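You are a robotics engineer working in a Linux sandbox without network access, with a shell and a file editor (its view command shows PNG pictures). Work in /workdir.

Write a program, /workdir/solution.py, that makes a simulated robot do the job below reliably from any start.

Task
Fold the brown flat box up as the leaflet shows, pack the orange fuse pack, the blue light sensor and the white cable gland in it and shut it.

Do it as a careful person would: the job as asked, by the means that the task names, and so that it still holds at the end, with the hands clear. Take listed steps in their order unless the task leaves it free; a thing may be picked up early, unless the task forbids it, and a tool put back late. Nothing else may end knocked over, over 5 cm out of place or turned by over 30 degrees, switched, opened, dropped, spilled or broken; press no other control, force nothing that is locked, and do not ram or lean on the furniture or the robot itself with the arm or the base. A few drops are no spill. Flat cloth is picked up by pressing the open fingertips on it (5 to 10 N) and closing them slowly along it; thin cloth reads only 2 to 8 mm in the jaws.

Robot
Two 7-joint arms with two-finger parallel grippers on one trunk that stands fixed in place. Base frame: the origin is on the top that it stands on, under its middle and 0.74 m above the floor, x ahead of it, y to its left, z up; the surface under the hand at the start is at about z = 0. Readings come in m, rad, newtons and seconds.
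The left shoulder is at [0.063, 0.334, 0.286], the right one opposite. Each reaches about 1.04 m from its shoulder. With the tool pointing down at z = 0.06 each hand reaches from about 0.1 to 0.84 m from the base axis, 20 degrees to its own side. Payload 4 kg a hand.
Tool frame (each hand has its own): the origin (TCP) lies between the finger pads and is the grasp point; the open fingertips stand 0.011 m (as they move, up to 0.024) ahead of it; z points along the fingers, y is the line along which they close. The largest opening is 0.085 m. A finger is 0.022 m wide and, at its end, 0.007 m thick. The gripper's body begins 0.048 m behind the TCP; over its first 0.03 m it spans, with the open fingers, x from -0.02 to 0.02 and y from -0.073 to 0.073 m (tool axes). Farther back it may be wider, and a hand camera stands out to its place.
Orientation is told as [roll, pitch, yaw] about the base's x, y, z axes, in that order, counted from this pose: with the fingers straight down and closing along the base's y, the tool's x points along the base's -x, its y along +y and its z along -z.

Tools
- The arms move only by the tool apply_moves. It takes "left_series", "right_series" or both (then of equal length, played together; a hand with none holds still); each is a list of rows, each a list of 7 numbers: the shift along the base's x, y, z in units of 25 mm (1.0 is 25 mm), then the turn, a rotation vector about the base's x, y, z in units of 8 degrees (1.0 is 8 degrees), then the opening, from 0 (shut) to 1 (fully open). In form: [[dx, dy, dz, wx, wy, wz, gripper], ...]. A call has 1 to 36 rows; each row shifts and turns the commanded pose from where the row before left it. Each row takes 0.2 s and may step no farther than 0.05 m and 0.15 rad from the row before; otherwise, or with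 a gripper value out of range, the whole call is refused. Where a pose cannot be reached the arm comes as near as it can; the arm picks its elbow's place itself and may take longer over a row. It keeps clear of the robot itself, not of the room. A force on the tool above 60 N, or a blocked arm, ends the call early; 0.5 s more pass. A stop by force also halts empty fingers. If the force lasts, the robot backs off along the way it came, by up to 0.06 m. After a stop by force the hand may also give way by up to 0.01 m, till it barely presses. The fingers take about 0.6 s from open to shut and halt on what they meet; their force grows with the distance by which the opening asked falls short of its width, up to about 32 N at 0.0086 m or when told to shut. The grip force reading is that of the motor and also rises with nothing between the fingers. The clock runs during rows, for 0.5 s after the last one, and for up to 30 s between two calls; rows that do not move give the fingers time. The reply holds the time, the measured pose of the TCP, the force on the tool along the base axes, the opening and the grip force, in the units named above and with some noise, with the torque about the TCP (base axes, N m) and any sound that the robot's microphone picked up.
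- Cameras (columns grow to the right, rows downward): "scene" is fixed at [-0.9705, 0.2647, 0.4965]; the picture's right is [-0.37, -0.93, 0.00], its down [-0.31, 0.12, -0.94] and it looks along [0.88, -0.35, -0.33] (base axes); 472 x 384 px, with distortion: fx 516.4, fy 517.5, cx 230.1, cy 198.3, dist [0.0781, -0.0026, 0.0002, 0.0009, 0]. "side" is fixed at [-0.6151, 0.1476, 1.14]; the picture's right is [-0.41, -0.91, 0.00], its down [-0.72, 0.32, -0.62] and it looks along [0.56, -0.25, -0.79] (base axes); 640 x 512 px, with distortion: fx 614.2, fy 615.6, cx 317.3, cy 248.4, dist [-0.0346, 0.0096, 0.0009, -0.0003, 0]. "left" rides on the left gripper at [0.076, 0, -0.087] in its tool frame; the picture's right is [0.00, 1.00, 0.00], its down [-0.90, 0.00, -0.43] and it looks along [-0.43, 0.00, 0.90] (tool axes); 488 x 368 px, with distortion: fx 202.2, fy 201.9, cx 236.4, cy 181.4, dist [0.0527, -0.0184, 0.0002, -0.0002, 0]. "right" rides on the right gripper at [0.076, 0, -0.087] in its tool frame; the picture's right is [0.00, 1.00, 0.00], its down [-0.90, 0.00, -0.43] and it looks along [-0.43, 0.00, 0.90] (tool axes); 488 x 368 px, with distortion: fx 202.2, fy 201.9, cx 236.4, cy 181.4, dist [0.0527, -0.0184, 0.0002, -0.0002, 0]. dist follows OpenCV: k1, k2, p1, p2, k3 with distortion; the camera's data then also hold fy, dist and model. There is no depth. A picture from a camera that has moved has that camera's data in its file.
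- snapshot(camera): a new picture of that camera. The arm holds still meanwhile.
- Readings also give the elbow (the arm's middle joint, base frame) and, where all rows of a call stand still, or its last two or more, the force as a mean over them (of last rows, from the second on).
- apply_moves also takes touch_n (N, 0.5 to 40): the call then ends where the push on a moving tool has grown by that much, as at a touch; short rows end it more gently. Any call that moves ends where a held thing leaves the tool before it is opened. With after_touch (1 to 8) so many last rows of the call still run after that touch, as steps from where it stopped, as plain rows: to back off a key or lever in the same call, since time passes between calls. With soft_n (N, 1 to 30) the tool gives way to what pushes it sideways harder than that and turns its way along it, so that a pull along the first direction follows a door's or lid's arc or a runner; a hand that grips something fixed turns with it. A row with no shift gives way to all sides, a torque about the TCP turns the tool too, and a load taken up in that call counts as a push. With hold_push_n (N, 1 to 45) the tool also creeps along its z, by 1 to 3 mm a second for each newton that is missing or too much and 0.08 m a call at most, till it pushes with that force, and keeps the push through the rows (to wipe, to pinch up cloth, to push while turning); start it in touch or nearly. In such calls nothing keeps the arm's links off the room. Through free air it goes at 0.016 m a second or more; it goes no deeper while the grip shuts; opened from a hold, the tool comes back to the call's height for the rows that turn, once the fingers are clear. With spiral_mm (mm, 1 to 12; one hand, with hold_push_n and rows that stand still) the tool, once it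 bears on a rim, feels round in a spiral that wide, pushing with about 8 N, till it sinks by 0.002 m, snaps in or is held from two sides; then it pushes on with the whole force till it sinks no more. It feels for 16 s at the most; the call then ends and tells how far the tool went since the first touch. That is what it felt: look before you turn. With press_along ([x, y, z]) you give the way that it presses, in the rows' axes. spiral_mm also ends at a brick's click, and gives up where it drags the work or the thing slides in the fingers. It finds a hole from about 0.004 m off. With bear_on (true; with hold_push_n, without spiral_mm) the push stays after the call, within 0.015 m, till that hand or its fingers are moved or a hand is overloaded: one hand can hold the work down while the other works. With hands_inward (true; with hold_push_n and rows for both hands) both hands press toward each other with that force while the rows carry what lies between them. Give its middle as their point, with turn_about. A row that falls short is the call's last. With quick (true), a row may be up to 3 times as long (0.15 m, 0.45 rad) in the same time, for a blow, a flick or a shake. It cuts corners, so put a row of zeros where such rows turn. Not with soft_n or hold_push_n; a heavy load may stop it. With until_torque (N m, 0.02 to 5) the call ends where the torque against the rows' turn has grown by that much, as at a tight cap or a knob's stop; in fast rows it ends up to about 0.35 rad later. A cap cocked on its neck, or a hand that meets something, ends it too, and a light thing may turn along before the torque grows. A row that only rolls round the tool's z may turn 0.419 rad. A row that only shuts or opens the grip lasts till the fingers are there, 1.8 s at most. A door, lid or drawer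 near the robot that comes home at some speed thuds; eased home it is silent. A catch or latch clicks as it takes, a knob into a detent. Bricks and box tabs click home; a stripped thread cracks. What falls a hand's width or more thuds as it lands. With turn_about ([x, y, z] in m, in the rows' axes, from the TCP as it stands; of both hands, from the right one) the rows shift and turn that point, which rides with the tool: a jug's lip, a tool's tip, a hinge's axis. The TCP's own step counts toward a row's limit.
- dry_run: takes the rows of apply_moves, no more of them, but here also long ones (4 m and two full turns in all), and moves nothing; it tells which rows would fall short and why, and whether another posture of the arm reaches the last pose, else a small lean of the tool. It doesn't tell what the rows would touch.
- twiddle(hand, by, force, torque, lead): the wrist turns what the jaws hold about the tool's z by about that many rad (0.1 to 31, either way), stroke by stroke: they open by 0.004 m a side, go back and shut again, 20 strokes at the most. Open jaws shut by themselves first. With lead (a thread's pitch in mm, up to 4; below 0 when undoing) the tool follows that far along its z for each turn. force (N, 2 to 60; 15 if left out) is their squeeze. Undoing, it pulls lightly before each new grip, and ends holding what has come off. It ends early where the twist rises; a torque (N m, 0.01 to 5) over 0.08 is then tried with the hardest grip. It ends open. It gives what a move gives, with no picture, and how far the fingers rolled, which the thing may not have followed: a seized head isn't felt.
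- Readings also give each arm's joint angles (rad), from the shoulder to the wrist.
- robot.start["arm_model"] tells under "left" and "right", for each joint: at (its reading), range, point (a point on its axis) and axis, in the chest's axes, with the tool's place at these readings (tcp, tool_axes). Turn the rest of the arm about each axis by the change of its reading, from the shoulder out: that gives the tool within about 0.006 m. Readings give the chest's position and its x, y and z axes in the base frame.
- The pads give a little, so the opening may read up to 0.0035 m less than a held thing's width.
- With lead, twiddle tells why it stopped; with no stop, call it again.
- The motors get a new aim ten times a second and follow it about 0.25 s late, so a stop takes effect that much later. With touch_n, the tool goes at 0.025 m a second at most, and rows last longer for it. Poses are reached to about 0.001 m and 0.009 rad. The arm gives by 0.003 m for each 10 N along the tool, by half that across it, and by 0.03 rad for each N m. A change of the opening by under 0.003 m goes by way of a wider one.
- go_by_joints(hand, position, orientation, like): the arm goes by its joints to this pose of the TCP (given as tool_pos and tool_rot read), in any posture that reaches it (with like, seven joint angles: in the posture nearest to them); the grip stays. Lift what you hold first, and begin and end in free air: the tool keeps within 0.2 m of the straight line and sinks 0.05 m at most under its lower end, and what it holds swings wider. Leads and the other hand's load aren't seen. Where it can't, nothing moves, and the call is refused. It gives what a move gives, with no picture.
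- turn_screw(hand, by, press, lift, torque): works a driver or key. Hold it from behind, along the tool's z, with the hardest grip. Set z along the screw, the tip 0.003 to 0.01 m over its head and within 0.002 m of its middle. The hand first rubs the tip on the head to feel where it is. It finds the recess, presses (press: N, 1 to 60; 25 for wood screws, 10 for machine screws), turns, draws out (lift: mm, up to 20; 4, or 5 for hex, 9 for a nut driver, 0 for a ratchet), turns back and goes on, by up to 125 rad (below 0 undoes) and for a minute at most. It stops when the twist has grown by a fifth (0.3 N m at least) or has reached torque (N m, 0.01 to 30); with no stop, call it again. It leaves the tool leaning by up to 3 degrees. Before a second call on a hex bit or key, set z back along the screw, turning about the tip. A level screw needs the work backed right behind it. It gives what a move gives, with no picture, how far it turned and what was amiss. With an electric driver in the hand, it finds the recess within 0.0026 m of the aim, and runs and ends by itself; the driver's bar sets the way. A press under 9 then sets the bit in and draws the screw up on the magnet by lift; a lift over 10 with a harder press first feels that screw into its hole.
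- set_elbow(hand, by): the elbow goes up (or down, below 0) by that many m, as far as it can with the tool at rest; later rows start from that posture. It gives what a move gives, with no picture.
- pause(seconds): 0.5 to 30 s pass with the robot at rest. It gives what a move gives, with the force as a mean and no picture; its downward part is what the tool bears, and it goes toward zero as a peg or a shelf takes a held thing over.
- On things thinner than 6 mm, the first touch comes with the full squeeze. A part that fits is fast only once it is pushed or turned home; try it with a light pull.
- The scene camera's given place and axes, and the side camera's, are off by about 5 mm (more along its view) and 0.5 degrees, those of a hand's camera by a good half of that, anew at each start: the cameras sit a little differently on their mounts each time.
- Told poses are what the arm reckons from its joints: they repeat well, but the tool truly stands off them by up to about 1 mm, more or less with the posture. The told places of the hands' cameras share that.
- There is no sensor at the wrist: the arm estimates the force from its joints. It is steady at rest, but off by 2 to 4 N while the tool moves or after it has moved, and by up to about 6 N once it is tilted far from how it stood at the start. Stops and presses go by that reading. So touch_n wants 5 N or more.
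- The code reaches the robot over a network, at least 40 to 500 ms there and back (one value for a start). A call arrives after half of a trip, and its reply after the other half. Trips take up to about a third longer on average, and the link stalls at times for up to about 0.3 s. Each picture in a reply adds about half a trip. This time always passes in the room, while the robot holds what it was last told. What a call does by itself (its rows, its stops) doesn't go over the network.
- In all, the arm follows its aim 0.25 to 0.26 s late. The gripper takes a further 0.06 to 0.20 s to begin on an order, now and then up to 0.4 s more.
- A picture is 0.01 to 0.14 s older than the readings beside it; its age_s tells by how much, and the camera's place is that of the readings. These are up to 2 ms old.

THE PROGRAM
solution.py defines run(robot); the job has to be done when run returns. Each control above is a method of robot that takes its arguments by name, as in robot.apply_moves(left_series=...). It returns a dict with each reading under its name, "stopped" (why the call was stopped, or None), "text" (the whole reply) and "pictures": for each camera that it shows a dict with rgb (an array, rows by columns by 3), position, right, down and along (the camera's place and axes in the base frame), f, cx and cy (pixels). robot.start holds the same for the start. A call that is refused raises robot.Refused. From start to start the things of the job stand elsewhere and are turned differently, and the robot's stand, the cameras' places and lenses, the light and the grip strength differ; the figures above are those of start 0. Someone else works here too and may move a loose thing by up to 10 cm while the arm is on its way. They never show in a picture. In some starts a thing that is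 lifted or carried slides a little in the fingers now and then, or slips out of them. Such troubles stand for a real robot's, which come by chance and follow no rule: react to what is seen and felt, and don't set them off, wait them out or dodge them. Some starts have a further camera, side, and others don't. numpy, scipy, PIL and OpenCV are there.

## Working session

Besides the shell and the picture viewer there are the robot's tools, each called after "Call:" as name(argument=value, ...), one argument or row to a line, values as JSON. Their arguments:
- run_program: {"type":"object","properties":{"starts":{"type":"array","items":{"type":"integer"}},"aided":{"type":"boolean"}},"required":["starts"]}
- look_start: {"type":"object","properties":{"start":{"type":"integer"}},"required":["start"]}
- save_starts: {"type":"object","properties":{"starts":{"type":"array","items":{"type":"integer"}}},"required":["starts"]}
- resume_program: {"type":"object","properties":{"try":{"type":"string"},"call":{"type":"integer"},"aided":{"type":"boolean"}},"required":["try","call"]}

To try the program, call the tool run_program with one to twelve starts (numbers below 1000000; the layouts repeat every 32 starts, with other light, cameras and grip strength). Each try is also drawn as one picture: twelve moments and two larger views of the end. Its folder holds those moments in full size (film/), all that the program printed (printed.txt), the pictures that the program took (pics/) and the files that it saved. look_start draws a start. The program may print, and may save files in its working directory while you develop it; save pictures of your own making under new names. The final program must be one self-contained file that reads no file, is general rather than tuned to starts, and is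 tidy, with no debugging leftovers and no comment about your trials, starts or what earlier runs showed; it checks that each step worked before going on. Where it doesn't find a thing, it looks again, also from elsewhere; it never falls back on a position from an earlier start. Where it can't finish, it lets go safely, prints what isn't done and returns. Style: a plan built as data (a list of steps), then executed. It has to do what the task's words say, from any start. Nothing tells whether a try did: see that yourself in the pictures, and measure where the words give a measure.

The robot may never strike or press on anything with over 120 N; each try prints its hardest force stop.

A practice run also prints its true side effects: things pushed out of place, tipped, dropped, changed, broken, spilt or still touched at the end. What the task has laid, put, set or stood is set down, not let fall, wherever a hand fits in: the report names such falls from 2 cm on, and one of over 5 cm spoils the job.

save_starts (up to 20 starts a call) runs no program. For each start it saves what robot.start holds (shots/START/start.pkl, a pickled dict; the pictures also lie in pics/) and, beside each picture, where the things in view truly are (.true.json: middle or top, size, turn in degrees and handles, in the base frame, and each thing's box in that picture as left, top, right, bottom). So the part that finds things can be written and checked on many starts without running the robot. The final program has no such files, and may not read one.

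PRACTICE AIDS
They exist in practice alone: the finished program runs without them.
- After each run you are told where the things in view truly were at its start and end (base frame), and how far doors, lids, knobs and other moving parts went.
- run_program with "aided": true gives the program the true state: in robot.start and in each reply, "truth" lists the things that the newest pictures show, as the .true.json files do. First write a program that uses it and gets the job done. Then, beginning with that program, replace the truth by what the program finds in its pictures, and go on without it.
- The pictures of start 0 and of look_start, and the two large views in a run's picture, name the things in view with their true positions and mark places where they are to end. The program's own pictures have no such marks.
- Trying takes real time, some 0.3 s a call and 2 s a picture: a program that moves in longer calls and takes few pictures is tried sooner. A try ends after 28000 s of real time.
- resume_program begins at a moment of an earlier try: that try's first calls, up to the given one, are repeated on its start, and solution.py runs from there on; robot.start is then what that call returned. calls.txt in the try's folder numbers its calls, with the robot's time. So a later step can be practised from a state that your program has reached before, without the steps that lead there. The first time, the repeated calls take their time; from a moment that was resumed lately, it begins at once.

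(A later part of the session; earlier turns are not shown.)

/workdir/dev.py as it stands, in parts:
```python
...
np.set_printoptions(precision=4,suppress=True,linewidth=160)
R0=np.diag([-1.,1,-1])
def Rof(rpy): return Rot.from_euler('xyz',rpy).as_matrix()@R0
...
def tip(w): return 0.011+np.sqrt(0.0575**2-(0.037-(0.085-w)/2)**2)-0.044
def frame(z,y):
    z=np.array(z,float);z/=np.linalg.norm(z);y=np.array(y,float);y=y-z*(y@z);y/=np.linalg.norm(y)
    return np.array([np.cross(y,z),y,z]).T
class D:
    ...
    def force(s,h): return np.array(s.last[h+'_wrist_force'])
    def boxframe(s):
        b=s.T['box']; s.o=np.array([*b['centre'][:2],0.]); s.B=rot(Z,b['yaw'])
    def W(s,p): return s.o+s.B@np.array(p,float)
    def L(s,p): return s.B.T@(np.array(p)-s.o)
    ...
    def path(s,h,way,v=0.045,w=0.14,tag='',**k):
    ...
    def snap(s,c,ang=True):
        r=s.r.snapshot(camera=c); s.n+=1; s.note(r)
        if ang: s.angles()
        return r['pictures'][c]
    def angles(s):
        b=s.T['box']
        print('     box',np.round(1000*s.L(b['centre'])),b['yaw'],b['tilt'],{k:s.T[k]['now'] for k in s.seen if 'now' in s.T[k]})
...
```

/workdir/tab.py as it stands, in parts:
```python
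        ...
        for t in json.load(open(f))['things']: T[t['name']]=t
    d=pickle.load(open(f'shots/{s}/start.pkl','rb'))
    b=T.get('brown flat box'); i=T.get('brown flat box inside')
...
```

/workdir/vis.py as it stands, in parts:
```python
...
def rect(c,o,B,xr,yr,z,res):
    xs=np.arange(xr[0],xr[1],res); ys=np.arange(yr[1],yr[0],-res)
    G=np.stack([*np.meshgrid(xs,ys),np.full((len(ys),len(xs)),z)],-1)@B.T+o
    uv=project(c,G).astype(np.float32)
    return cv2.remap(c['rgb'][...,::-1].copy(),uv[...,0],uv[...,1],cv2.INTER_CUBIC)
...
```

View /workdir/pics/s.png

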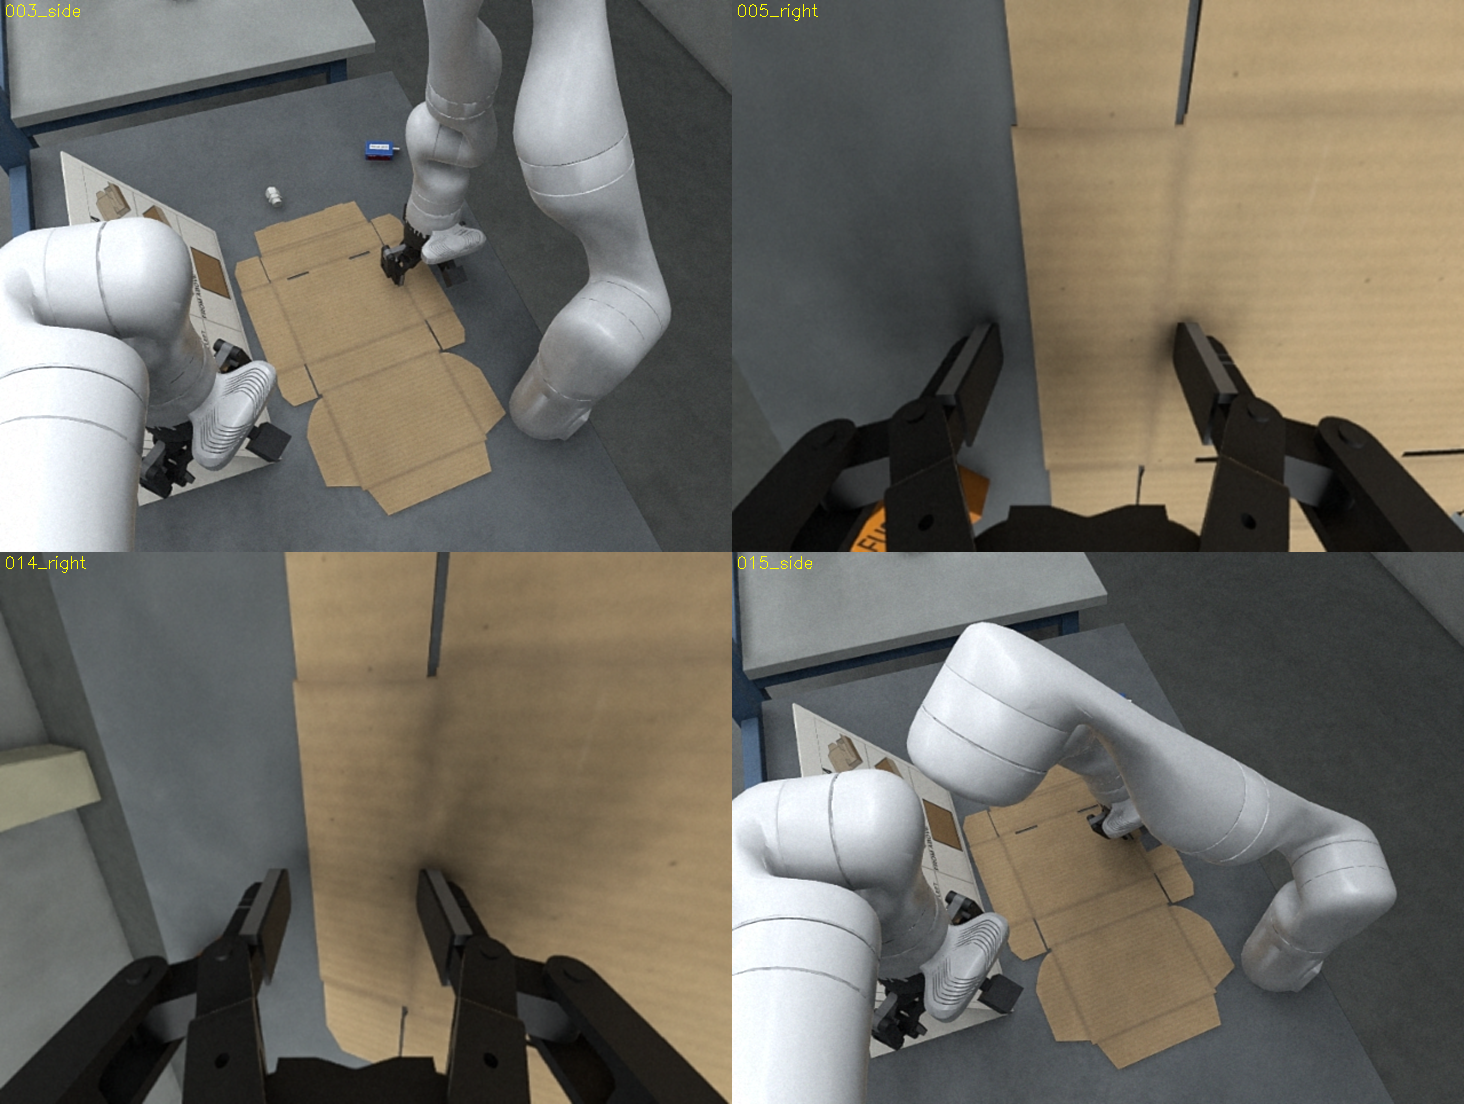

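```bash
cd /workdir; python3 - <<'E'
from vis import *
ims=[]
for s in range(32):
    d=pickle.load(open(f'shots/{s}/start.pkl','rb'))
    xr=(-0.6,1.1);yr=(-1.05,0.85);res=0.006
    im=rect(d['pictures']['side'],np.zeros(3),np.eye(3),xr,yr,0,res)
    im=np.clip(im*1.5,0,255).astype(np.uint8)
    f=lambda x,y:(int((x-xr[0])/res),int((yr[1]-y)/res))
    for x,y in((0,0),(0.06,0.33),(0.06,-0.33)): cv2.circle(im,f(x,y),8,(0,0,255),1)
    cv2.circle(im,f(0.06,0.33),int(0.72/res),(0,255,0),1);cv2.circle(im,f(0.06,-0.33),int(0.72/res),(0,255,0),1)
    cv2.putText(im,str(s),(5,25),0,0.8,(0,255,255),2)
    ims.append(im)
cv2.imwrite('pics/a.png',np.vstack([np.hstack(ims[i*7:i*7+7]+[np.zeros_like(im)]*(7-len(ims[i*7:i*7+7]))) for i in range(5)]))
E
sed -i 's/^R0=np.diag/import builtins\n_log=None\ndef print(*a,**k):\n    global _log\n    if "\/runs\/" not in os.getcwd(): return builtins.print(*a,**k)\n    if _log is None: _log=open("log.txt","w")\n    builtins.print(*a,**k,file=_log,flush=True)\nR0=np.diag/' dev.py
sed -i 's/printed.txt/log.txt/; s/s\/right \/R\/g; s\/left \/L\/g;/s\/right \\(side\\|front\\|back\\|lid\\)\/R\\1\/g; s\/left \\(side\\|front\\|back\\|lid\\)\/L\\1\/g;/' lastlog
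cat > solution.py <<'E'
import sys; sys.path.insert(0,'/workdir')
from dev import *
def run(robot):
    d=D(robot); d.boxframe()
    def T(p,z,y): 
        R=d.B@frame(z,y); return d.W(np.array(p)/1000)-R[:,2]*tip(0),R,0.
    # left holds
    zl=(0.3,0.5,-1);yl=(-1,0,0)
    d.path('left',[T((30,-40,100),zl,yl),T((30,-40,15),zl,yl)])
    d.path('left',[T((30,-40,2),zl,yl)],v=0.005)
    # right lifts the left side (far side)
    y=(-1,0,0)
    def edge(th,sq,up,lean=0):
        t=np.radians(th); L=51.5-sq
        return T((-96.5-L*np.cos(t)-8,40,up+L*np.sin(t)),(np.sin(np.radians(lean)),-0.0,-1),y)
    d.path('right',[T((-162,40,100),-Z,y),T((-162,40,10),-Z,y)])
    for z in (2,1,0.3): d.path('right',[T((-162,40,z),-Z,y)],v=0.005)
    d.snap('side');d.snap('scene',0);d.snap('right',0)
    for sq in (0,1.5,3): d.path('right',[edge(0,sq,0.3)],v=0.005,tag=f'sq{sq}'); d.angles()
    for th in (3,6,10,20,30,45):
        d.path('right',[edge(th,3,0.3)],v=0.005,tag=f'th{th}'); d.angles()
    d.snap('right')
E
```

```text
(no output)
```

View /workdir/pics/a.png

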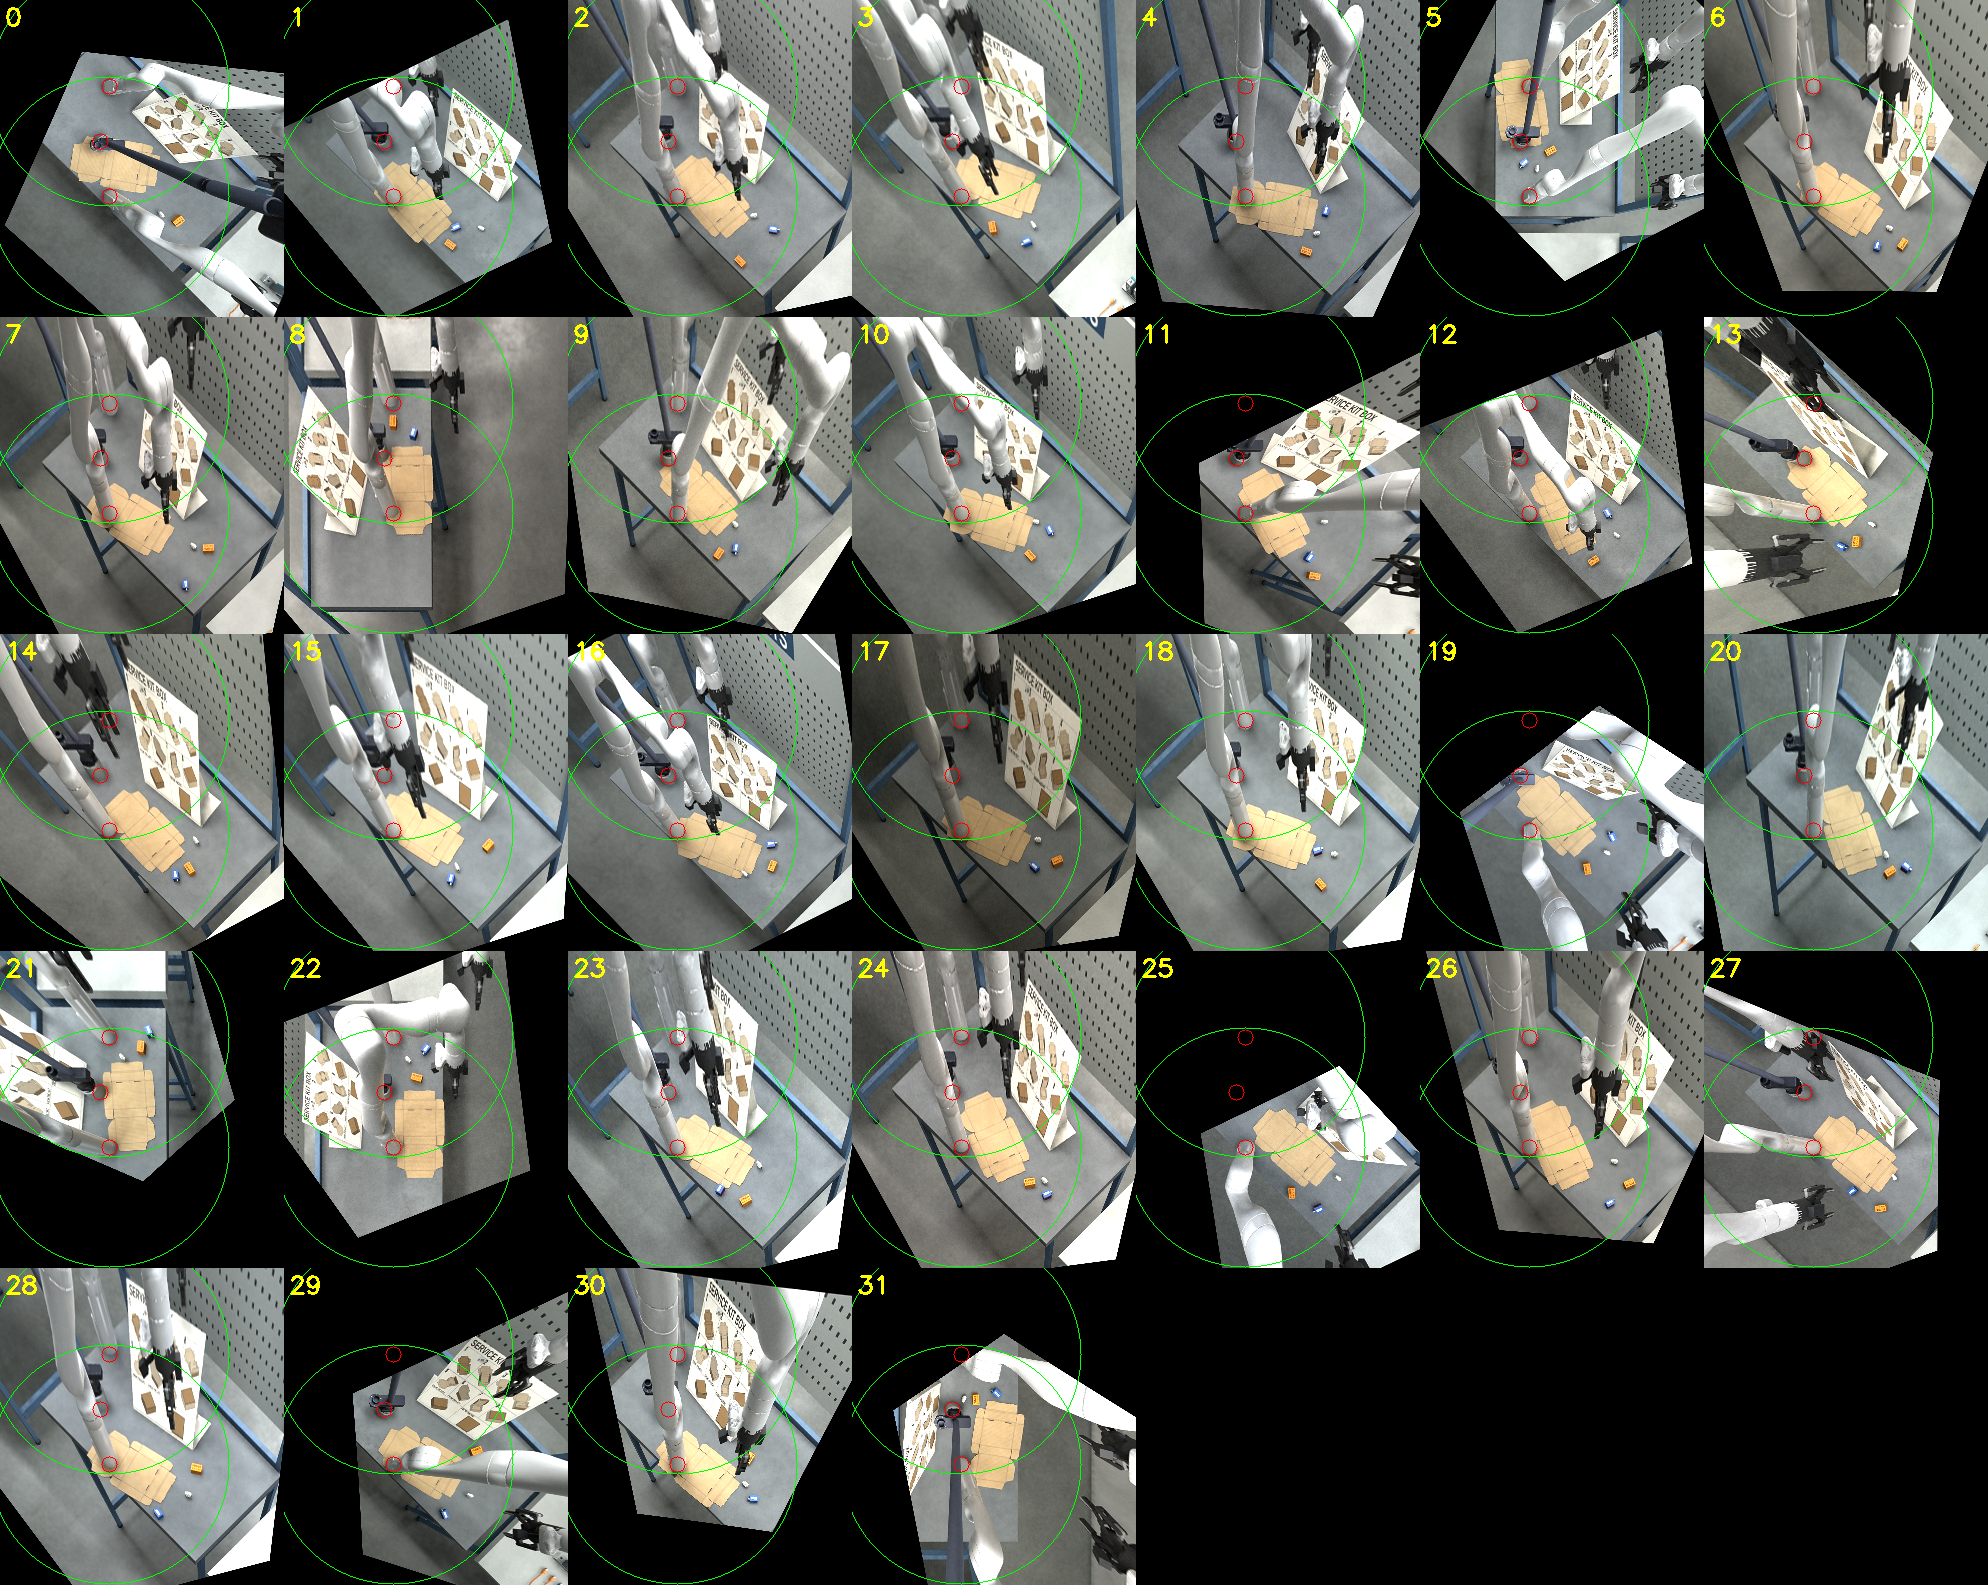

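Call:
run_program(
  starts=[31],
  aided=true,
)

```text
start 31: the program ran to its end; ended at 20 s after 19 calls; force stops 0; side effects: kit box is still touched; picture: runs/006_start31/film.png
truly, at the start (base frame, m): brown flat box middle [0.274, -0.14, 0.002], turned 171.0 degrees; orange fuse pack middle [0.137, 0.072, 0.009], turned 93.0 degrees; brown flat box inside top [0.274, -0.142, 0.003], turned 171.0 degrees; blue light sensor middle [0.258, 0.113, 0.009], turned 137.0 degrees; white cable gland middle [0.068, 0.075, 0.01], turned 66.0 degrees; brown flat box left back ear middle [0.379, -0.264, 0.002], turned to 0.0 degrees (shut 90.0, open 0.0); brown flat box left side middle [0.395, -0.158, 0.002], turned to 0.0 degrees (shut 90.0, open 0.0); brown flat box left lid wing middle [0.353, -0.367, 0.002], turned to 0.0 degrees (shut 90.0, open 0.0); brown flat box left front ear middle [0.411, -0.052, 0.002], turned to -0.0 degrees (shut 90.0, open 0.0); brown flat box inner wall middle [0.299, 0.023, 0.002], turned to -0.0 degrees (shut 90.0, open 0.0); brown flat box wall top middle [0.295, -0.005, 0.002], turned to -0.0 degrees (shut 90.0, open 0.0); brown flat box back wall middle [0.258, -0.246, 0.002], turned to -0.0 degrees (shut 90.0, open 0.0); brown flat box front wall middle [0.29, -0.034, 0.002], turned to -0.0 degrees (shut 90.0, open 0.0); brown flat box lid middle [0.243, -0.347, 0.002], turned to 0.0 degrees (shut 90.0, open 0.0); brown flat box lid flap middle [0.228, -0.443, 0.002], turned to 0.0 degrees (shut 90.0, open 0.0); brown flat box right front ear middle [0.17, -0.015, 0.002], turned to -0.0 degrees (shut 90.0, open 0.0)
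truly, at the end (base frame, m): brown flat box middle [0.274, -0.14, 0.002], turned 171.0 degrees; orange fuse pack middle [0.137, 0.072, 0.009], turned 93.0 degrees; brown flat box inside top [0.274, -0.142, 0.003], turned 171.0 degrees; blue light sensor middle [0.258, 0.113, 0.009], turned 137.0 degrees; white cable gland middle [0.068, 0.075, 0.01], turned 66.0 degrees; brown flat box front wall middle [0.29, -0.034, 0.002], turned to 0.0 degrees (shut 90.0, open 0.0); brown flat box left side middle [0.395, -0.159, 0.002], turned to -0.0 degrees (shut 90.0, open 0.0); brown flat box left back ear middle [0.379, -0.264, 0.002], turned to 0.0 degrees (shut 90.0, open 0.0); brown flat box wall top middle [0.295, -0.006, 0.002], turned to -0.0 degrees (shut 90.0, open 0.0); brown flat box right side middle [0.153, -0.122, 0.002], turned to 0.0 degrees (shut 90.0, open 0.0); brown flat box right front ear middle [0.17, -0.016, 0.002], turned to 0.0 degrees (shut 90.0, open 0.0); brown flat box inner wall middle [0.299, 0.022, 0.002], turned to -0.0 degrees (shut 90.0, open 0.0); brown flat box left front ear middle [0.411, -0.052, 0.002], turned to 0.0 degrees (shut 90.0, open 0.0); brown flat box back wall middle [0.258, -0.246, 0.002], turned to 0.0 degrees (shut 90.0, open 0.0); brown flat box left lid wing middle [0.353, -0.367, 0.002], turned to -0.0 degrees (shut 90.0, open 0.0); brown flat box right back ear middle [0.137, -0.227, 0.002], turned to 0.0 degrees (shut 90.0, open 0.0)
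truly, parts that move: brown flat box left back ear turns from 90 (shut) to 0 (open) degrees: 0 at the start, 0 to 0 on the way, 0 at the end; brown flat box left side turns from 90 (shut) to 0 (open) degrees: 0 at the start, 0 to 0.1 on the way, -0 at the end; brown flat box left lid wing turns from 90 (shut) to 0 (open) degrees: 0 at the start, 0 to 0 on the way, -0 at the end; brown flat box left front ear turns from 90 (shut) to 0 (open) degrees: -0 at the start, -0 to -0 on the way, 0 at the end; brown flat box inner wall turns from 90 (shut) to 0 (open) degrees: -0 at the start, -0 to -0 on the way, -0 at the end; brown flat box wall top turns from 90 (shut) to 0 (open) degrees: -0 at the start, -0 to -0 on the way, -0 at the end; brown flat box back wall turns from 90 (shut) to 0 (open) degrees: -0 at the start, -0 to -0 on the way, 0 at the end; brown flat box front wall turns from 90 (shut) to 0 (open) degrees: -0 at the start, -0 to -0 on the way, 0 at the end
```

```bash
cd /workdir; ./lastlog; ./sheet 2 1.3
```

```text
runs/006_start31
#1 t3.8  l p [ 0.0232 -0.0503  0.0358] err [-0.6  0.2 -0.1] F [-0.7  1.   0.6] w 0.0 31.6
#2 t5.0  l p [ 0.023  -0.05    0.0283] err [-0.7  0.5  5.4] F [ 1.3 -2.1 13.4] w 0.0 31.2
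#3 t8.6  r p [-0.1616  0.0402  0.034 ] err [ 0.4  0.2 -0.2] F [-1.1 -0.2 -0.6] w 0.0 33.4
#4 t9.6  r p [-0.1614  0.0405  0.0258] err [ 0.6  0.5 -0.4] F [-0.7  0.1 -1.1] w 0.0 34.2
#5 t10.4  r p [-0.1616  0.0405  0.0245] err [ 0.4  0.5 -0.7] F [-0.7  0.1 -1.5] w 0.0 33.2
#6 t11.2  r p [-0.1617  0.0405  0.0248] err [0.3 0.5 0.3] F [-0.9  0.3 -1.3] w 0.0 33.4
     box [0. 0. 2.] 171.0 0 {Lside: 0.0, front wall: 0.0, Lbe: 0.0, wall top: -0.0, Rside: 0.0, Rfe: 0.0, inner wall: -0.0, Lfe: 0.0, back wall: 0.0, Lwing: -0.0, Rbe: 0.0}
#10 t12.8 sq0 r p [-0.1555  0.0408  0.0244] err [ 0.5  0.8 -0.1] F [-0.2  0.1 -1. ] w 0.0 34.2
     box [0. 0. 2.] 171.0 0 {Lside: 0.0, front wall: 0.0, Lbe: 0.0, wall top: -0.0, Rside: 0.0, Rfe: 0.0, inner wall: -0.0, Lfe: 0.0, back wall: 0.0, Lwing: -0.0, Rbe: 0.0}
#11 t13.6 sq1.5 r p [-0.1543  0.0407  0.0245] err [ 0.2  0.7 -0. ] F [ 0.1  0.2 -0.9] w 0.0 33.4
     box [0. 0. 2.] 171.0 0 {Lside: 0.0, front wall: 0.0, Lbe: 0.0, wall top: -0.0, Rside: 0.0, Rfe: 0.0, inner wall: -0.0, Lfe: 0.0, back wall: 0.0, Lwing: -0.0, Rbe: 0.0}
#12 t14.5 sq3 r p [-0.1537  0.0404  0.0245] err [-0.7  0.4 -0. ] F [-2.5 -0.4 -0.8] w 0.0 32.9
     box [0. 0. 2.] 171.0 0 {Lside: 0.1, front wall: 0.0, Lbe: 0.0, wall top: -0.0, Rside: 0.0, Rfe: 0.0, inner wall: -0.0, Lfe: 0.0, back wall: 0.0, Lwing: -0.0, Rbe: 0.0}
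#13 t15.3 th3 r p [-0.1525  0.0409  0.0265] err [ 0.5  0.9 -0.6] F [-1.1 -0.1  0.2] w 0.0 34.0
     box [0. 0. 2.] 171.0 0 {Lside: -0.0, front wall: 0.0, Lbe: 0.0, wall top: -0.0, Rside: 0.0, Rfe: 0.0, inner wall: -0.0, Lfe: 0.0, back wall: 0.0, Lwing: -0.0, Rbe: 0.0}
#14 t16.1 th6 r p [-0.1522  0.0408  0.0294] err [ 0.6  0.8 -0.2] F [-1.2 -0.1 -0.6] w 0.0 33.9
     box [0. 0. 2.] 171.0 0 {Lside: -0.0, front wall: 0.0, Lbe: 0.0, wall top: -0.0, Rside: 0.0, Rfe: 0.0, inner wall: -0.0, Lfe: 0.0, back wall: 0.0, Lwing: -0.0, Rbe: 0.0}
#15 t16.9 th10 r p [-0.152   0.0406  0.0327] err [ 0.2  0.6 -0.3] F [ 0.3 -0.9 -1.2] w 0.0 33.3
     box [0. 0. 2.] 171.0 0 {Lside: -0.0, front wall: 0.0, Lbe: 0.0, wall top: -0.0, Rside: 0.0, Rfe: 0.0, inner wall: -0.0, Lfe: 0.0, back wall: 0.0, Lwing: -0.0, Rbe: 0.0}
#16 t17.9 th20 r p [-0.1495  0.0407  0.0405] err [ 0.6  0.7 -0.6] F [-0.6 -1.5 -0.7] w 0.0 33.9
     box [0. 0. 2.] 171.0 0 {Lside: -0.0, front wall: 0.0, Lbe: 0.0, wall top: -0.0, Rside: 0.0, Rfe: 0.0, inner wall: -0.0, Lfe: 0.0, back wall: 0.0, Lwing: -0.0, Rbe: 0.0}
#17 t18.9 th30 r p [-0.1453  0.0406  0.0486] err [ 1.2  0.6 -0.2] F [-1.  -1.7 -0.8] w 0.0 34.0
     box [0. 0. 2.] 171.0 0 {Lside: -0.0, front wall: 0.0, Lbe: 0.0, wall top: -0.0, Rside: 0.0, Rfe: 0.0, inner wall: -0.0, Lfe: 0.0, back wall: 0.0, Lwing: -0.0, Rbe: 0.0}
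#18 t20.1 th45 r p [-0.1384  0.0405  0.0582] err [ 0.3  0.5 -0.6] F [-0.6 -1.4 -1.2] w 0.0 33.5
     box [0. 0. 2.] 171.0 0 {front wall: 0.0, Lside: -0.0, Lbe: 0.0, wall top: -0.0, Rside: 0.0, Rfe: 0.0, inner wall: -0.0, Lfe: 0.0, back wall: 0.0, Lwing: -0.0, Rbe: 0.0}
     box [0. 0. 2.] 171.0 0 {front wall: 0.0, Lside: -0.0, Lbe: 0.0, wall top: -0.0, Rside: 0.0, Rfe: 0.0, inner wall: -0.0, Lfe: 0.0, back wall: 0.0, Lwing: -0.0, Rbe: 0.0}
/workdir/runs/006_start31 4
```

```bash
cd /workdir; cat >> dev.py <<'E'
def corner(d,p,z,y,w=0.,at=(0,0)):
    """pose putting tool point (at_x, at_y, tip) [mm] at box point p [mm]"""
    R=d.B@frame(z,y); return d.W(np.array(p,float)/1000)-R@[at[0]/1000,at[1]/1000,tip(w/1000)],R,w/1000
def lean(u,deg): return np.array(u,float)*np.sin(np.radians(deg))-Z*np.cos(np.radians(deg))
def variant(): return int(os.getcwd().split('start')[-1].split('_')[0])//32
E
cat > solution.py <<'E'
import sys; sys.path.insert(0,'/workdir')
from dev import *
def run(robot):
    d=D(robot); d.boxframe()
    zl=(0.0,0.6,-1);yl=(-1,0,0)
    C=lambda *a,**k: corner(d,*a,**k)
    d.path('left',[C((20,-30,100),zl,yl),C((20,-30,15),zl,yl)])
    d.path('left',[C((20,-30,2),zl,yl)],v=0.005)
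    ang=lambda: d.T['left side']['now']
    first=True
    for name,y,w,at in [('outer',(-1,0,0),0,(0,-7)),('xface',(0,1,0),0,(-11,0)),('inner',(-1,0,0),85,(0,42.5))]:
        z=-Z
        if name=='inner': z=lean(X,-8)
        P=lambda x,h: C((x,35,h),z,y,w,at)
        d.path('right',[P(-156,60),P(-156,8)])
        if first: d.snap('right'); first=False
        d.path('right',[P(-156,0.3)],v=0.005,tag=name)
        F0=d.force('right')
        for x in np.arange(-147,-138,1.5):
            d.path('right',[P(x,0.3)],v=0.005,tag=f'x{x} a{ang()}')
            if np.linalg.norm((d.force('right')-F0)[:2])>7: break
        for h in (1.3,2.3,3.3,5,8,14):
            d.path('right',[P(x+51.5-np.sqrt(51.5**2-h*h)+0.1*h,h)],v=0.001,tag=f'h{h}'); print('       ang',ang(),np.round(d.L(d.T['box']['centre'])*1000))
        d.snap('right',0)
        d.path('right',[P(-156,20),P(-156,60)]); print('       released',ang())
        if ang()>1:
            Q=lambda h: C((-135,35,h),-Z,y,0)
            d.path('right',[Q(60),Q(1),Q(60)],v=0.02)
        d.boxframe()
E
```

```text
(no output)
```

Call:
run_program(
  starts=[31],
  aided=true,
)

```text
start 31: the program ran to its end; ended at 60 s after 47 calls; force stops 0; side effects: kit box is still touched; picture: runs/007_start31/film.png
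truly, at the start (base frame, m): brown flat box middle [0.274, -0.14, 0.002], turned 171.0 degrees; orange fuse pack middle [0.137, 0.072, 0.009], turned 93.0 degrees; brown flat box inside top [0.274, -0.142, 0.003], turned 171.0 degrees; blue light sensor middle [0.258, 0.113, 0.009], turned 137.0 degrees; white cable gland middle [0.068, 0.075, 0.01], turned 66.0 degrees; brown flat box left back ear middle [0.379, -0.264, 0.002], turned to 0.0 degrees (shut 90.0, open 0.0); brown flat box left side middle [0.395, -0.158, 0.002], turned to 0.0 degrees (shut 90.0, open 0.0); brown flat box left lid wing middle [0.353, -0.367, 0.002], turned to 0.0 degrees (shut 90.0, open 0.0); brown flat box left front ear middle [0.411, -0.052, 0.002], turned to -0.0 degrees (shut 90.0, open 0.0); brown flat box inner wall middle [0.299, 0.023, 0.002], turned to -0.0 degrees (shut 90.0, open 0.0); brown flat box wall top middle [0.295, -0.005, 0.002], turned to -0.0 degrees (shut 90.0, open 0.0); brown flat box back wall middle [0.258, -0.246, 0.002], turned to -0.0 degrees (shut 90.0, open 0.0); brown flat box front wall middle [0.29, -0.034, 0.002], turned to -0.0 degrees (shut 90.0, open 0.0); brown flat box lid middle [0.243, -0.347, 0.002], turned to 0.0 degrees (shut 90.0, open 0.0); brown flat box lid flap middle [0.228, -0.443, 0.002], turned to 0.0 degrees (shut 90.0, open 0.0); brown flat box right front ear middle [0.17, -0.015, 0.002], turned to -0.0 degrees (shut 90.0, open 0.0)
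truly, at the end (base frame, m): brown flat box middle [0.27, -0.141, 0.002], turned 170.0 degrees; orange fuse pack middle [0.137, 0.072, 0.009], turned 93.0 degrees; brown flat box inside top [0.27, -0.143, 0.003], turned 170.0 degrees; blue light sensor middle [0.258, 0.113, 0.009], turned 137.0 degrees; white cable gland middle [0.068, 0.075, 0.01], turned 66.0 degrees; brown flat box front wall middle [0.289, -0.036, 0.002], turned to 0.0 degrees (shut 90.0, open 0.0); brown flat box left side middle [0.39, -0.163, 0.002], turned to 0.1 degrees (shut 90.0, open 0.0); brown flat box left back ear middle [0.371, -0.268, 0.002], turned to 0.2 degrees (shut 90.0, open 0.0); brown flat box wall top middle [0.294, -0.007, 0.002], turned to -0.0 degrees (shut 90.0, open 0.0); brown flat box right side middle [0.15, -0.12, 0.002], turned to 0.0 degrees (shut 90.0, open 0.0); brown flat box right front ear middle [0.169, -0.014, 0.002], turned to 0.0 degrees (shut 90.0, open 0.0); brown flat box inner wall middle [0.299, 0.021, 0.002], turned to -0.0 degrees (shut 90.0, open 0.0); brown flat box back wall middle [0.251, -0.247, 0.002], turned to 0.1 degrees (shut 90.0, open 0.0); brown flat box left front ear middle [0.409, -0.057, 0.002], turned to 0.0 degrees (shut 90.0, open 0.0); brown flat box right back ear middle [0.131, -0.225, 0.002], turned to 0.1 degrees (shut 90.0, open 0.0); brown flat box left lid wing middle [0.342, -0.37, 0.002], turned to 0.0 degrees (shut 90.0, open 0.0)
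truly, parts that move: brown flat box left back ear turns from 90 (shut) to 0 (open) degrees: 0 at the start, 0 to 0.2 on the way, 0.2 at the end; brown flat box left side turns from 90 (shut) to 0 (open) degrees: 0 at the start, 0 to 8.7 on the way, 0.1 at the end; brown flat box left lid wing turns from 90 (shut) to 0 (open) degrees: 0 at the start, 0 to 0 on the way, 0 at the end; brown flat box left front ear turns from 90 (shut) to 0 (open) degrees: -0 at the start, -0 to -0 on the way, 0 at the end; brown flat box inner wall turns from 90 (shut) to 0 (open) degrees: -0 at the start, -0 to -0 on the way, -0 at the end; brown flat box wall top turns from 90 (shut) to 0 (open) degrees: -0 at the start, -0 to -0 on the way, -0 at the end; brown flat box back wall turns from 90 (shut) to 0 (open) degrees: -0 at the start, -0 to 0.1 on the way, 0.1 at the end; brown flat box front wall turns from 90 (shut) to 0 (open) degrees: -0 at the start, -0 to -0 on the way, 0 at the end
```

```bash
cd /workdir; ./lastlog | cut -c1-130; ./sheet 2 1.3
```

```text
runs/007_start31
#1 t4.5  l p [ 0.0196 -0.0417  0.0356] err [-0.4  0.8 -0.2] F [-0.6 -0.6  0.7] w 0.0 34.1
#2 t5.8  l p [ 0.0203 -0.0419  0.0286] err [0.3 0.5 5.8] F [-0.5 -3.  14.9] w 0.0 31.8
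#3 t9.4  r p [-0.1634  0.0352  0.0311] err [-0.4  0.2 -1.1] F [-0.8  0.3 -0.2] w 0.0 33.3
     box [0. 0. 2.] 171.0 0 {Lside: 0.0, front wall: 0.0, Lbe: 0.0, wall top: -0.0, Rside: 0.0, Rfe: 0.0, inner wall: -0.0, Lfe: 0
#5 t10.6 outer r p [-0.1635  0.0352  0.024 ] err [-0.5  0.2 -0.5] F [-1.   0.4 -0.4] w 0.0 34.2
#6 t11.6 x-147.0 a0.0 r p [-0.1546  0.035   0.0241] err [-0.6 -0.  -0.4] F [-0.3  0.2 -1. ] w 0.0 33.9
#7 t12.4 x-145.5 a0.0 r p [-0.1537  0.0347  0.024 ] err [-1.2 -0.3 -0.5] F [-1.8  0.1 -1.3] w 0.0 33.9
#8 t13.2 x-144.0 a0.2 r p [-0.1533  0.0348  0.0241] err [-2.3 -0.2 -0.4] F [-3.7  0.8 -1.2] w 0.0 33.0
#9 t14.0 x-142.5 a0.3 r p [-0.1528  0.0357  0.0245] err [-3.3  0.7 -0. ] F [-5.1  1.4 -1.3] w 0.0 33.2
#10 t14.8 x-141.0 a0.7 r p [-0.1513  0.0361  0.024 ] err [-3.3  1.1 -0.5] F [-6.1  1.8 -0.8] w 0.0 33.3
#11 t15.7 x-139.5 a0.2 r p [-0.151   0.0364  0.0248] err [-4.5  1.4  0.3] F [-7.2  2.1 -0.1] w 0.0 33.8
#12 t16.7 h1.3 r p [-0.1508  0.0364  0.025 ] err [-4.5  1.4 -0.5] F [-7.7  1.9 -1. ] w 0.0 33.8
       ang 1.1 [2. 0. 2.]
#13 t17.7 h2.3 r p [-0.1507  0.0365  0.0255] err [-4.4  1.5 -1. ] F [-7.9  2.  -1. ] w 0.0 33.5
       ang 1.8 [2. 0. 2.]
#14 t18.7 h3.3 r p [-0.1507  0.0363  0.0272] err [-4.7  1.3 -0.3] F [-7.8  2.  -1.3] w 0.0 33.1
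       ang 3.6 [2. 0. 2.]
#15 t19.8 h5 r p [-0.1504  0.0367  0.0288] err [-4.6  1.7 -0.4] F [-8.3  1.9 -1.4] w 0.0 33.2
       ang 5.4 [2. 0. 2.]
#16 t21.9 h8 r p [-0.1464  0.0354  0.0318] err [-1.4  0.4 -0.4] F [-0.3 -0.4 -0.9] w 0.0 33.8
       ang 0.0 [3. 0. 2.]
#17 t24.7 h14 r p [-0.1428  0.036   0.037 ] err [ 0.4  1.  -1.2] F [-1.6 -1.1 -1.4] w 0.0 33.6
       ang 0.0 [3. 0. 2.]
#19 t25.9  r p [-0.1633  0.0362  0.0842] err [-0.3  1.2 -0. ] F [-0.2  0.2 -0.6] w 0.0 34.0
       released 0.0
#20 t29.3  r p [-0.1669  0.0363  0.0316] err [ 0.1  1.3 -0.6] F [ 0.   1.  -0.5] w 0.0 33.6
#21 t30.3 xface r p [-0.1666  0.0364  0.024 ] err [ 0.4  1.4 -0.5] F [0.  0.5 0.2] w 0.0 33.9
#22 t31.3 x-147.0 a0.0 r p [-0.1589  0.0359  0.0243] err [-0.9  0.9 -0.2] F [-2.3 -0.5  0.3] w 0.0 32.0
#23 t32.1 x-145.5 a0.1 r p [-0.1589  0.0359  0.0245] err [-2.4  0.9 -0. ] F [-4.  -0.6  0.2] w 0.0 32.1
#24 t33.0 x-144.0 a0.3 r p [-0.1586  0.0364  0.025 ] err [-3.6  1.4  0.5] F [-4.8  0.1 -0.1] w 0.0 31.3
#25 t34.0 x-142.5 a0.8 r p [-0.1585  0.0366  0.0249] err [-5.   1.6  0.4] F [-7.1  1.6 -0.3] w 0.0 31.5
#26 t35.0 h1.3 r p [-0.1582  0.0365  0.0255] err [-4.8  1.5 -0. ] F [-7.4  1.9 -0.8] w 0.0 32.4
       ang 1.5 [-0.  1.  2.]
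#27 t36.1 h2.3 r p [-0.1581  0.037   0.0268] err [-4.9  2.   0.3] F [-7.6  1.6 -1.6] w 0.0 32.4
       ang 3.0 [-0.  1.  2.]
#28 t37.1 h3.3 r p [-0.1577  0.0368  0.0275] err [-4.6  1.8 -0. ] F [-7.8  1.8 -1.9] w 0.0 31.8
       ang 3.7 [-0.  1.  2.]
#29 t38.1 h5 r p [-0.1574  0.0371  0.0292] err [-4.7  2.1 -0. ] F [-7.6  0.8 -2.9] w 0.0 31.5
       ang 5.7 [-0.  1.  2.]
#30 t39.6 h8 r p [-0.1563  0.0377  0.032 ] err [-4.2  2.7 -0.2] F [-9.1  1.2 -3.8] w 0.0 31.9
       ang 8.7 [1. 1. 2.]
#31 t41.6 h14 r p [-0.1496  0.0375  0.0381] err [ 0.6  2.5 -0.1] F [-0.8 -0.1 -0.6] w 0.0 33.8
       ang 0.0 [2. 1. 2.]
#33 t42.8  r p [-0.1669  0.0362  0.0842] err [ 0.1  1.2 -0. ] F [-1.  -0.7 -0.8] w 0.0 34.1
       released 0.0
#34 t46.2  r p [-0.109   0.0366  0.0165] err [3.4 1.6 3.5] F [ 5.3  0.5 13.3] w 0.0867 3.8
#35 t47.2 inner r p [-0.107   0.0364  0.0145] err [5.3 1.4 9.2] F [ 9.2 -0.5 27.2] w 0.0861 1.5
#36 t48.2 x-147.0 a0.1 r p [-0.1006  0.0367  0.0117] err [2.8 1.7 6.4] F [ 6.2  0.3 21. ] w 0.0843 0.0
#37 t49.1 x-145.5 a0.1 r p [-0.0998  0.0368  0.0111] err [2.1 1.8 5.8] F [ 5.   0.2 18.7] w 0.0843 0.1
#38 t49.9 x-144.0 a0.1 r p [-0.0987  0.0366  0.0104] err [1.7 1.6 5.1] F [ 3.4  1.  17.8] w 0.084 0.0
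#39 t50.7 x-142.5 a0.1 r p [-0.098   0.0366  0.0102] err [0.9 1.6 4.9] F [ 1.1  1.  15.3] w 0.084 0.1
#40 t51.8 h1.3 r p [-0.098   0.0366  0.0102] err [0.8 1.6 3.9] F [ 0.9  1.2 15.3] w 0.084 0.0
       ang 0.1 [-1. -0.  2.]
#41 t52.8 h2.3 r p [-0.0981  0.0366  0.0104] err [0.5 1.6 3.1] F [-0.   1.2 12.6] w 0.084 0.0
       ang 0.1 [-1. -0.  2.]
#42 t53.8 h3.3 r p [-0.0987  0.0365  0.0112] err [-0.3  1.5  2.9] F [-1.   1.  10.5] w 0.084 0.1
       ang 0.1 [-1. -0.  2.]
#43 t54.8 h5 r p [-0.0991  0.0367  0.012 ] err [-0.9  1.7  2. ] F [-2.7  0.5  6.4] w 0.084 0.1
       ang 0.1 [-1. -0.  2.]
#44 t56.2 h8 r p [-0.0988  0.036   0.0138] err [-1.4  1.   0.8] F [-2.4 -0.1  3.7] w 0.0849 0.1
       ang 0.1 [-1. -0.  2.]
#45 t58.2 h14 r p [-0.0951  0.0374  0.019 ] err [0.4 2.4 0. ] F [-0.2 -1.2  0.8] w 0.0855 0.6
       ang 0.1 [-1. -0.  2.]
#47 t59.5  r p [-0.1118  0.0368  0.0654] err [0.6 1.8 0.4] F [-0.7 -0.4 -1.1] w 0.0852 0.0
       released 0.1
/workdir/runs/007_start31 4
```

```bash
cd /workdir; cat > solution.py <<'E'
import sys; sys.path.insert(0,'/workdir')
from dev import *
def run(robot):
    d=D(robot); d.boxframe()
    zl=(-0.35,0.6,-1);yl=(-1,0,0)
    C=lambda *a,**k: corner(d,*a,**k)
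    d.path('left',[C((-30,-10,100),zl,yl),C((-30,-10,15),zl,yl)])
    d.path('left',[C((-30,-10,0),zl,yl)],v=0.005)
    ang=lambda: d.T['left side']['now']
    def P(r,h,al,w=50): return C((-96.5-r,10,h),lean(X,al),(-1,0,0),w,(0,w/2))
    def A(r,th,al,w=50): t=np.radians(th); return P(r*np.cos(t)+1.5*np.sin(t),1.5+r*np.sin(t)-1.5*np.cos(t),al,w)
    def st(tag,*way,v=0.005):
        d.path('right',list(way),v=v,w=0.08,tag=tag); print('       ang',ang(),np.round(d.L(d.T['box']['centre'])*1000),d.T['box']['yaw'],'holder',np.round(d.B.T@d.force('left'),1))
    d.path('right',[P(58,60,6),P(58,8,6)]); d.snap('right')
    st('low',P(58,1.0,6))
    for r in (50,47,44): st(f'r{r}',P(r,1.0,6))
    for h,al,r in ((3,10,43),(5,16,42),(8,24,41),(11,32,39),(13,36,36),(14,40,30)): st(f'h{h}',P(r,h,al),v=0.002)
    d.snap('right',0); d.snap('side',0)
    for th in (35,50,70,90,105,120,135):
        st(f'th{th}',*[A(38,t,40) for t in np.linspace(max(25,th-45),th,4)],v=0.01)
        st(f'  back',*[A(38,t,40) for t in np.linspace(th,max(25,th-60),4)],v=0.01)
    d.snap('right',0); d.snap('side',0)
E
```

```text
(no output)
```

Call:
run_program(
  starts=[31],
  aided=true,
)

```text
start 31: the program ran to its end; ended at 45 s after 32 calls; force stops 0; side effects: kit box is still touched; picture: runs/008_start31/film.png
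truly, at the start (base frame, m): brown flat box middle [0.274, -0.14, 0.002], turned 171.0 degrees; orange fuse pack middle [0.137, 0.072, 0.009], turned 93.0 degrees; brown flat box inside top [0.274, -0.142, 0.003], turned 171.0 degrees; blue light sensor middle [0.258, 0.113, 0.009], turned 137.0 degrees; white cable gland middle [0.068, 0.075, 0.01], turned 66.0 degrees; brown flat box left back ear middle [0.379, -0.264, 0.002], turned to 0.0 degrees (shut 90.0, open 0.0); brown flat box left side middle [0.395, -0.158, 0.002], turned to 0.0 degrees (shut 90.0, open 0.0); brown flat box left lid wing middle [0.353, -0.367, 0.002], turned to 0.0 degrees (shut 90.0, open 0.0); brown flat box left front ear middle [0.411, -0.052, 0.002], turned to -0.0 degrees (shut 90.0, open 0.0); brown flat box inner wall middle [0.299, 0.023, 0.002], turned to -0.0 degrees (shut 90.0, open 0.0); brown flat box wall top middle [0.295, -0.005, 0.002], turned to -0.0 degrees (shut 90.0, open 0.0); brown flat box back wall middle [0.258, -0.246, 0.002], turned to -0.0 degrees (shut 90.0, open 0.0); brown flat box front wall middle [0.29, -0.034, 0.002], turned to -0.0 degrees (shut 90.0, open 0.0); brown flat box lid middle [0.243, -0.347, 0.002], turned to 0.0 degrees (shut 90.0, open 0.0); brown flat box lid flap middle [0.228, -0.443, 0.002], turned to 0.0 degrees (shut 90.0, open 0.0); brown flat box right front ear middle [0.17, -0.015, 0.002], turned to -0.0 degrees (shut 90.0, open 0.0)
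truly, at the end (base frame, m): brown flat box middle [0.275, -0.141, 0.002], turned 171.0 degrees; orange fuse pack middle [0.137, 0.072, 0.009], turned 93.0 degrees; brown flat box inside top [0.275, -0.143, 0.003], turned 171.0 degrees; blue light sensor middle [0.258, 0.113, 0.009], turned 137.0 degrees; white cable gland middle [0.068, 0.075, 0.01], turned 66.0 degrees; brown flat box left side middle [0.396, -0.16, 0.002], turned to 0.0 degrees (shut 90.0, open 0.0); brown flat box front wall middle [0.291, -0.035, 0.002], turned to 0.0 degrees (shut 90.0, open 0.0); brown flat box wall top middle [0.295, -0.006, 0.002], turned to -0.0 degrees (shut 90.0, open 0.0); brown flat box left back ear middle [0.379, -0.265, 0.002], turned to 0.1 degrees (shut 90.0, open 0.0); brown flat box back wall middle [0.259, -0.247, 0.002], turned to 0.0 degrees (shut 90.0, open 0.0); brown flat box left front ear middle [0.412, -0.053, 0.002], turned to 0.0 degrees (shut 90.0, open 0.0); brown flat box inner wall middle [0.3, 0.022, 0.002], turned to -0.0 degrees (shut 90.0, open 0.0); brown flat box right side middle [0.154, -0.123, 0.002], turned to 0.0 degrees (shut 90.0, open 0.0); brown flat box right front ear middle [0.171, -0.016, 0.002], turned to -0.0 degrees (shut 90.0, open 0.0); brown flat box right back ear middle [0.138, -0.228, 0.002], turned to 0.0 degrees (shut 90.0, open 0.0); brown flat box left lid wing middle [0.353, -0.368, 0.002], turned to 0.0 degrees (shut 90.0, open 0.0)
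truly, parts that move: brown flat box left back ear turns from 90 (shut) to 0 (open) degrees: 0 at the start, 0 to 0.1 on the way, 0.1 at the end; brown flat box left side turns from 90 (shut) to 0 (open) degrees: 0 at the start, 0 to 0 on the way, 0 at the end; brown flat box left lid wing turns from 90 (shut) to 0 (open) degrees: 0 at the start, 0 to 0 on the way, 0 at the end; brown flat box left front ear turns from 90 (shut) to 0 (open) degrees: -0 at the start, -0 to -0 on the way, 0 at the end; brown flat box inner wall turns from 90 (shut) to 0 (open) degrees: -0 at the start, -0 to -0 on the way, -0 at the end; brown flat box wall top turns from 90 (shut) to 0 (open) degrees: -0 at the start, -0 to -0 on the way, -0 at the end; brown flat box back wall turns from 90 (shut) to 0 (open) degrees: -0 at the start, -0 to -0 on the way, 0 at the end; brown flat box front wall turns from 90 (shut) to 0 (open) degrees: -0 at the start, -0 to -0 on the way, 0 at the end
```

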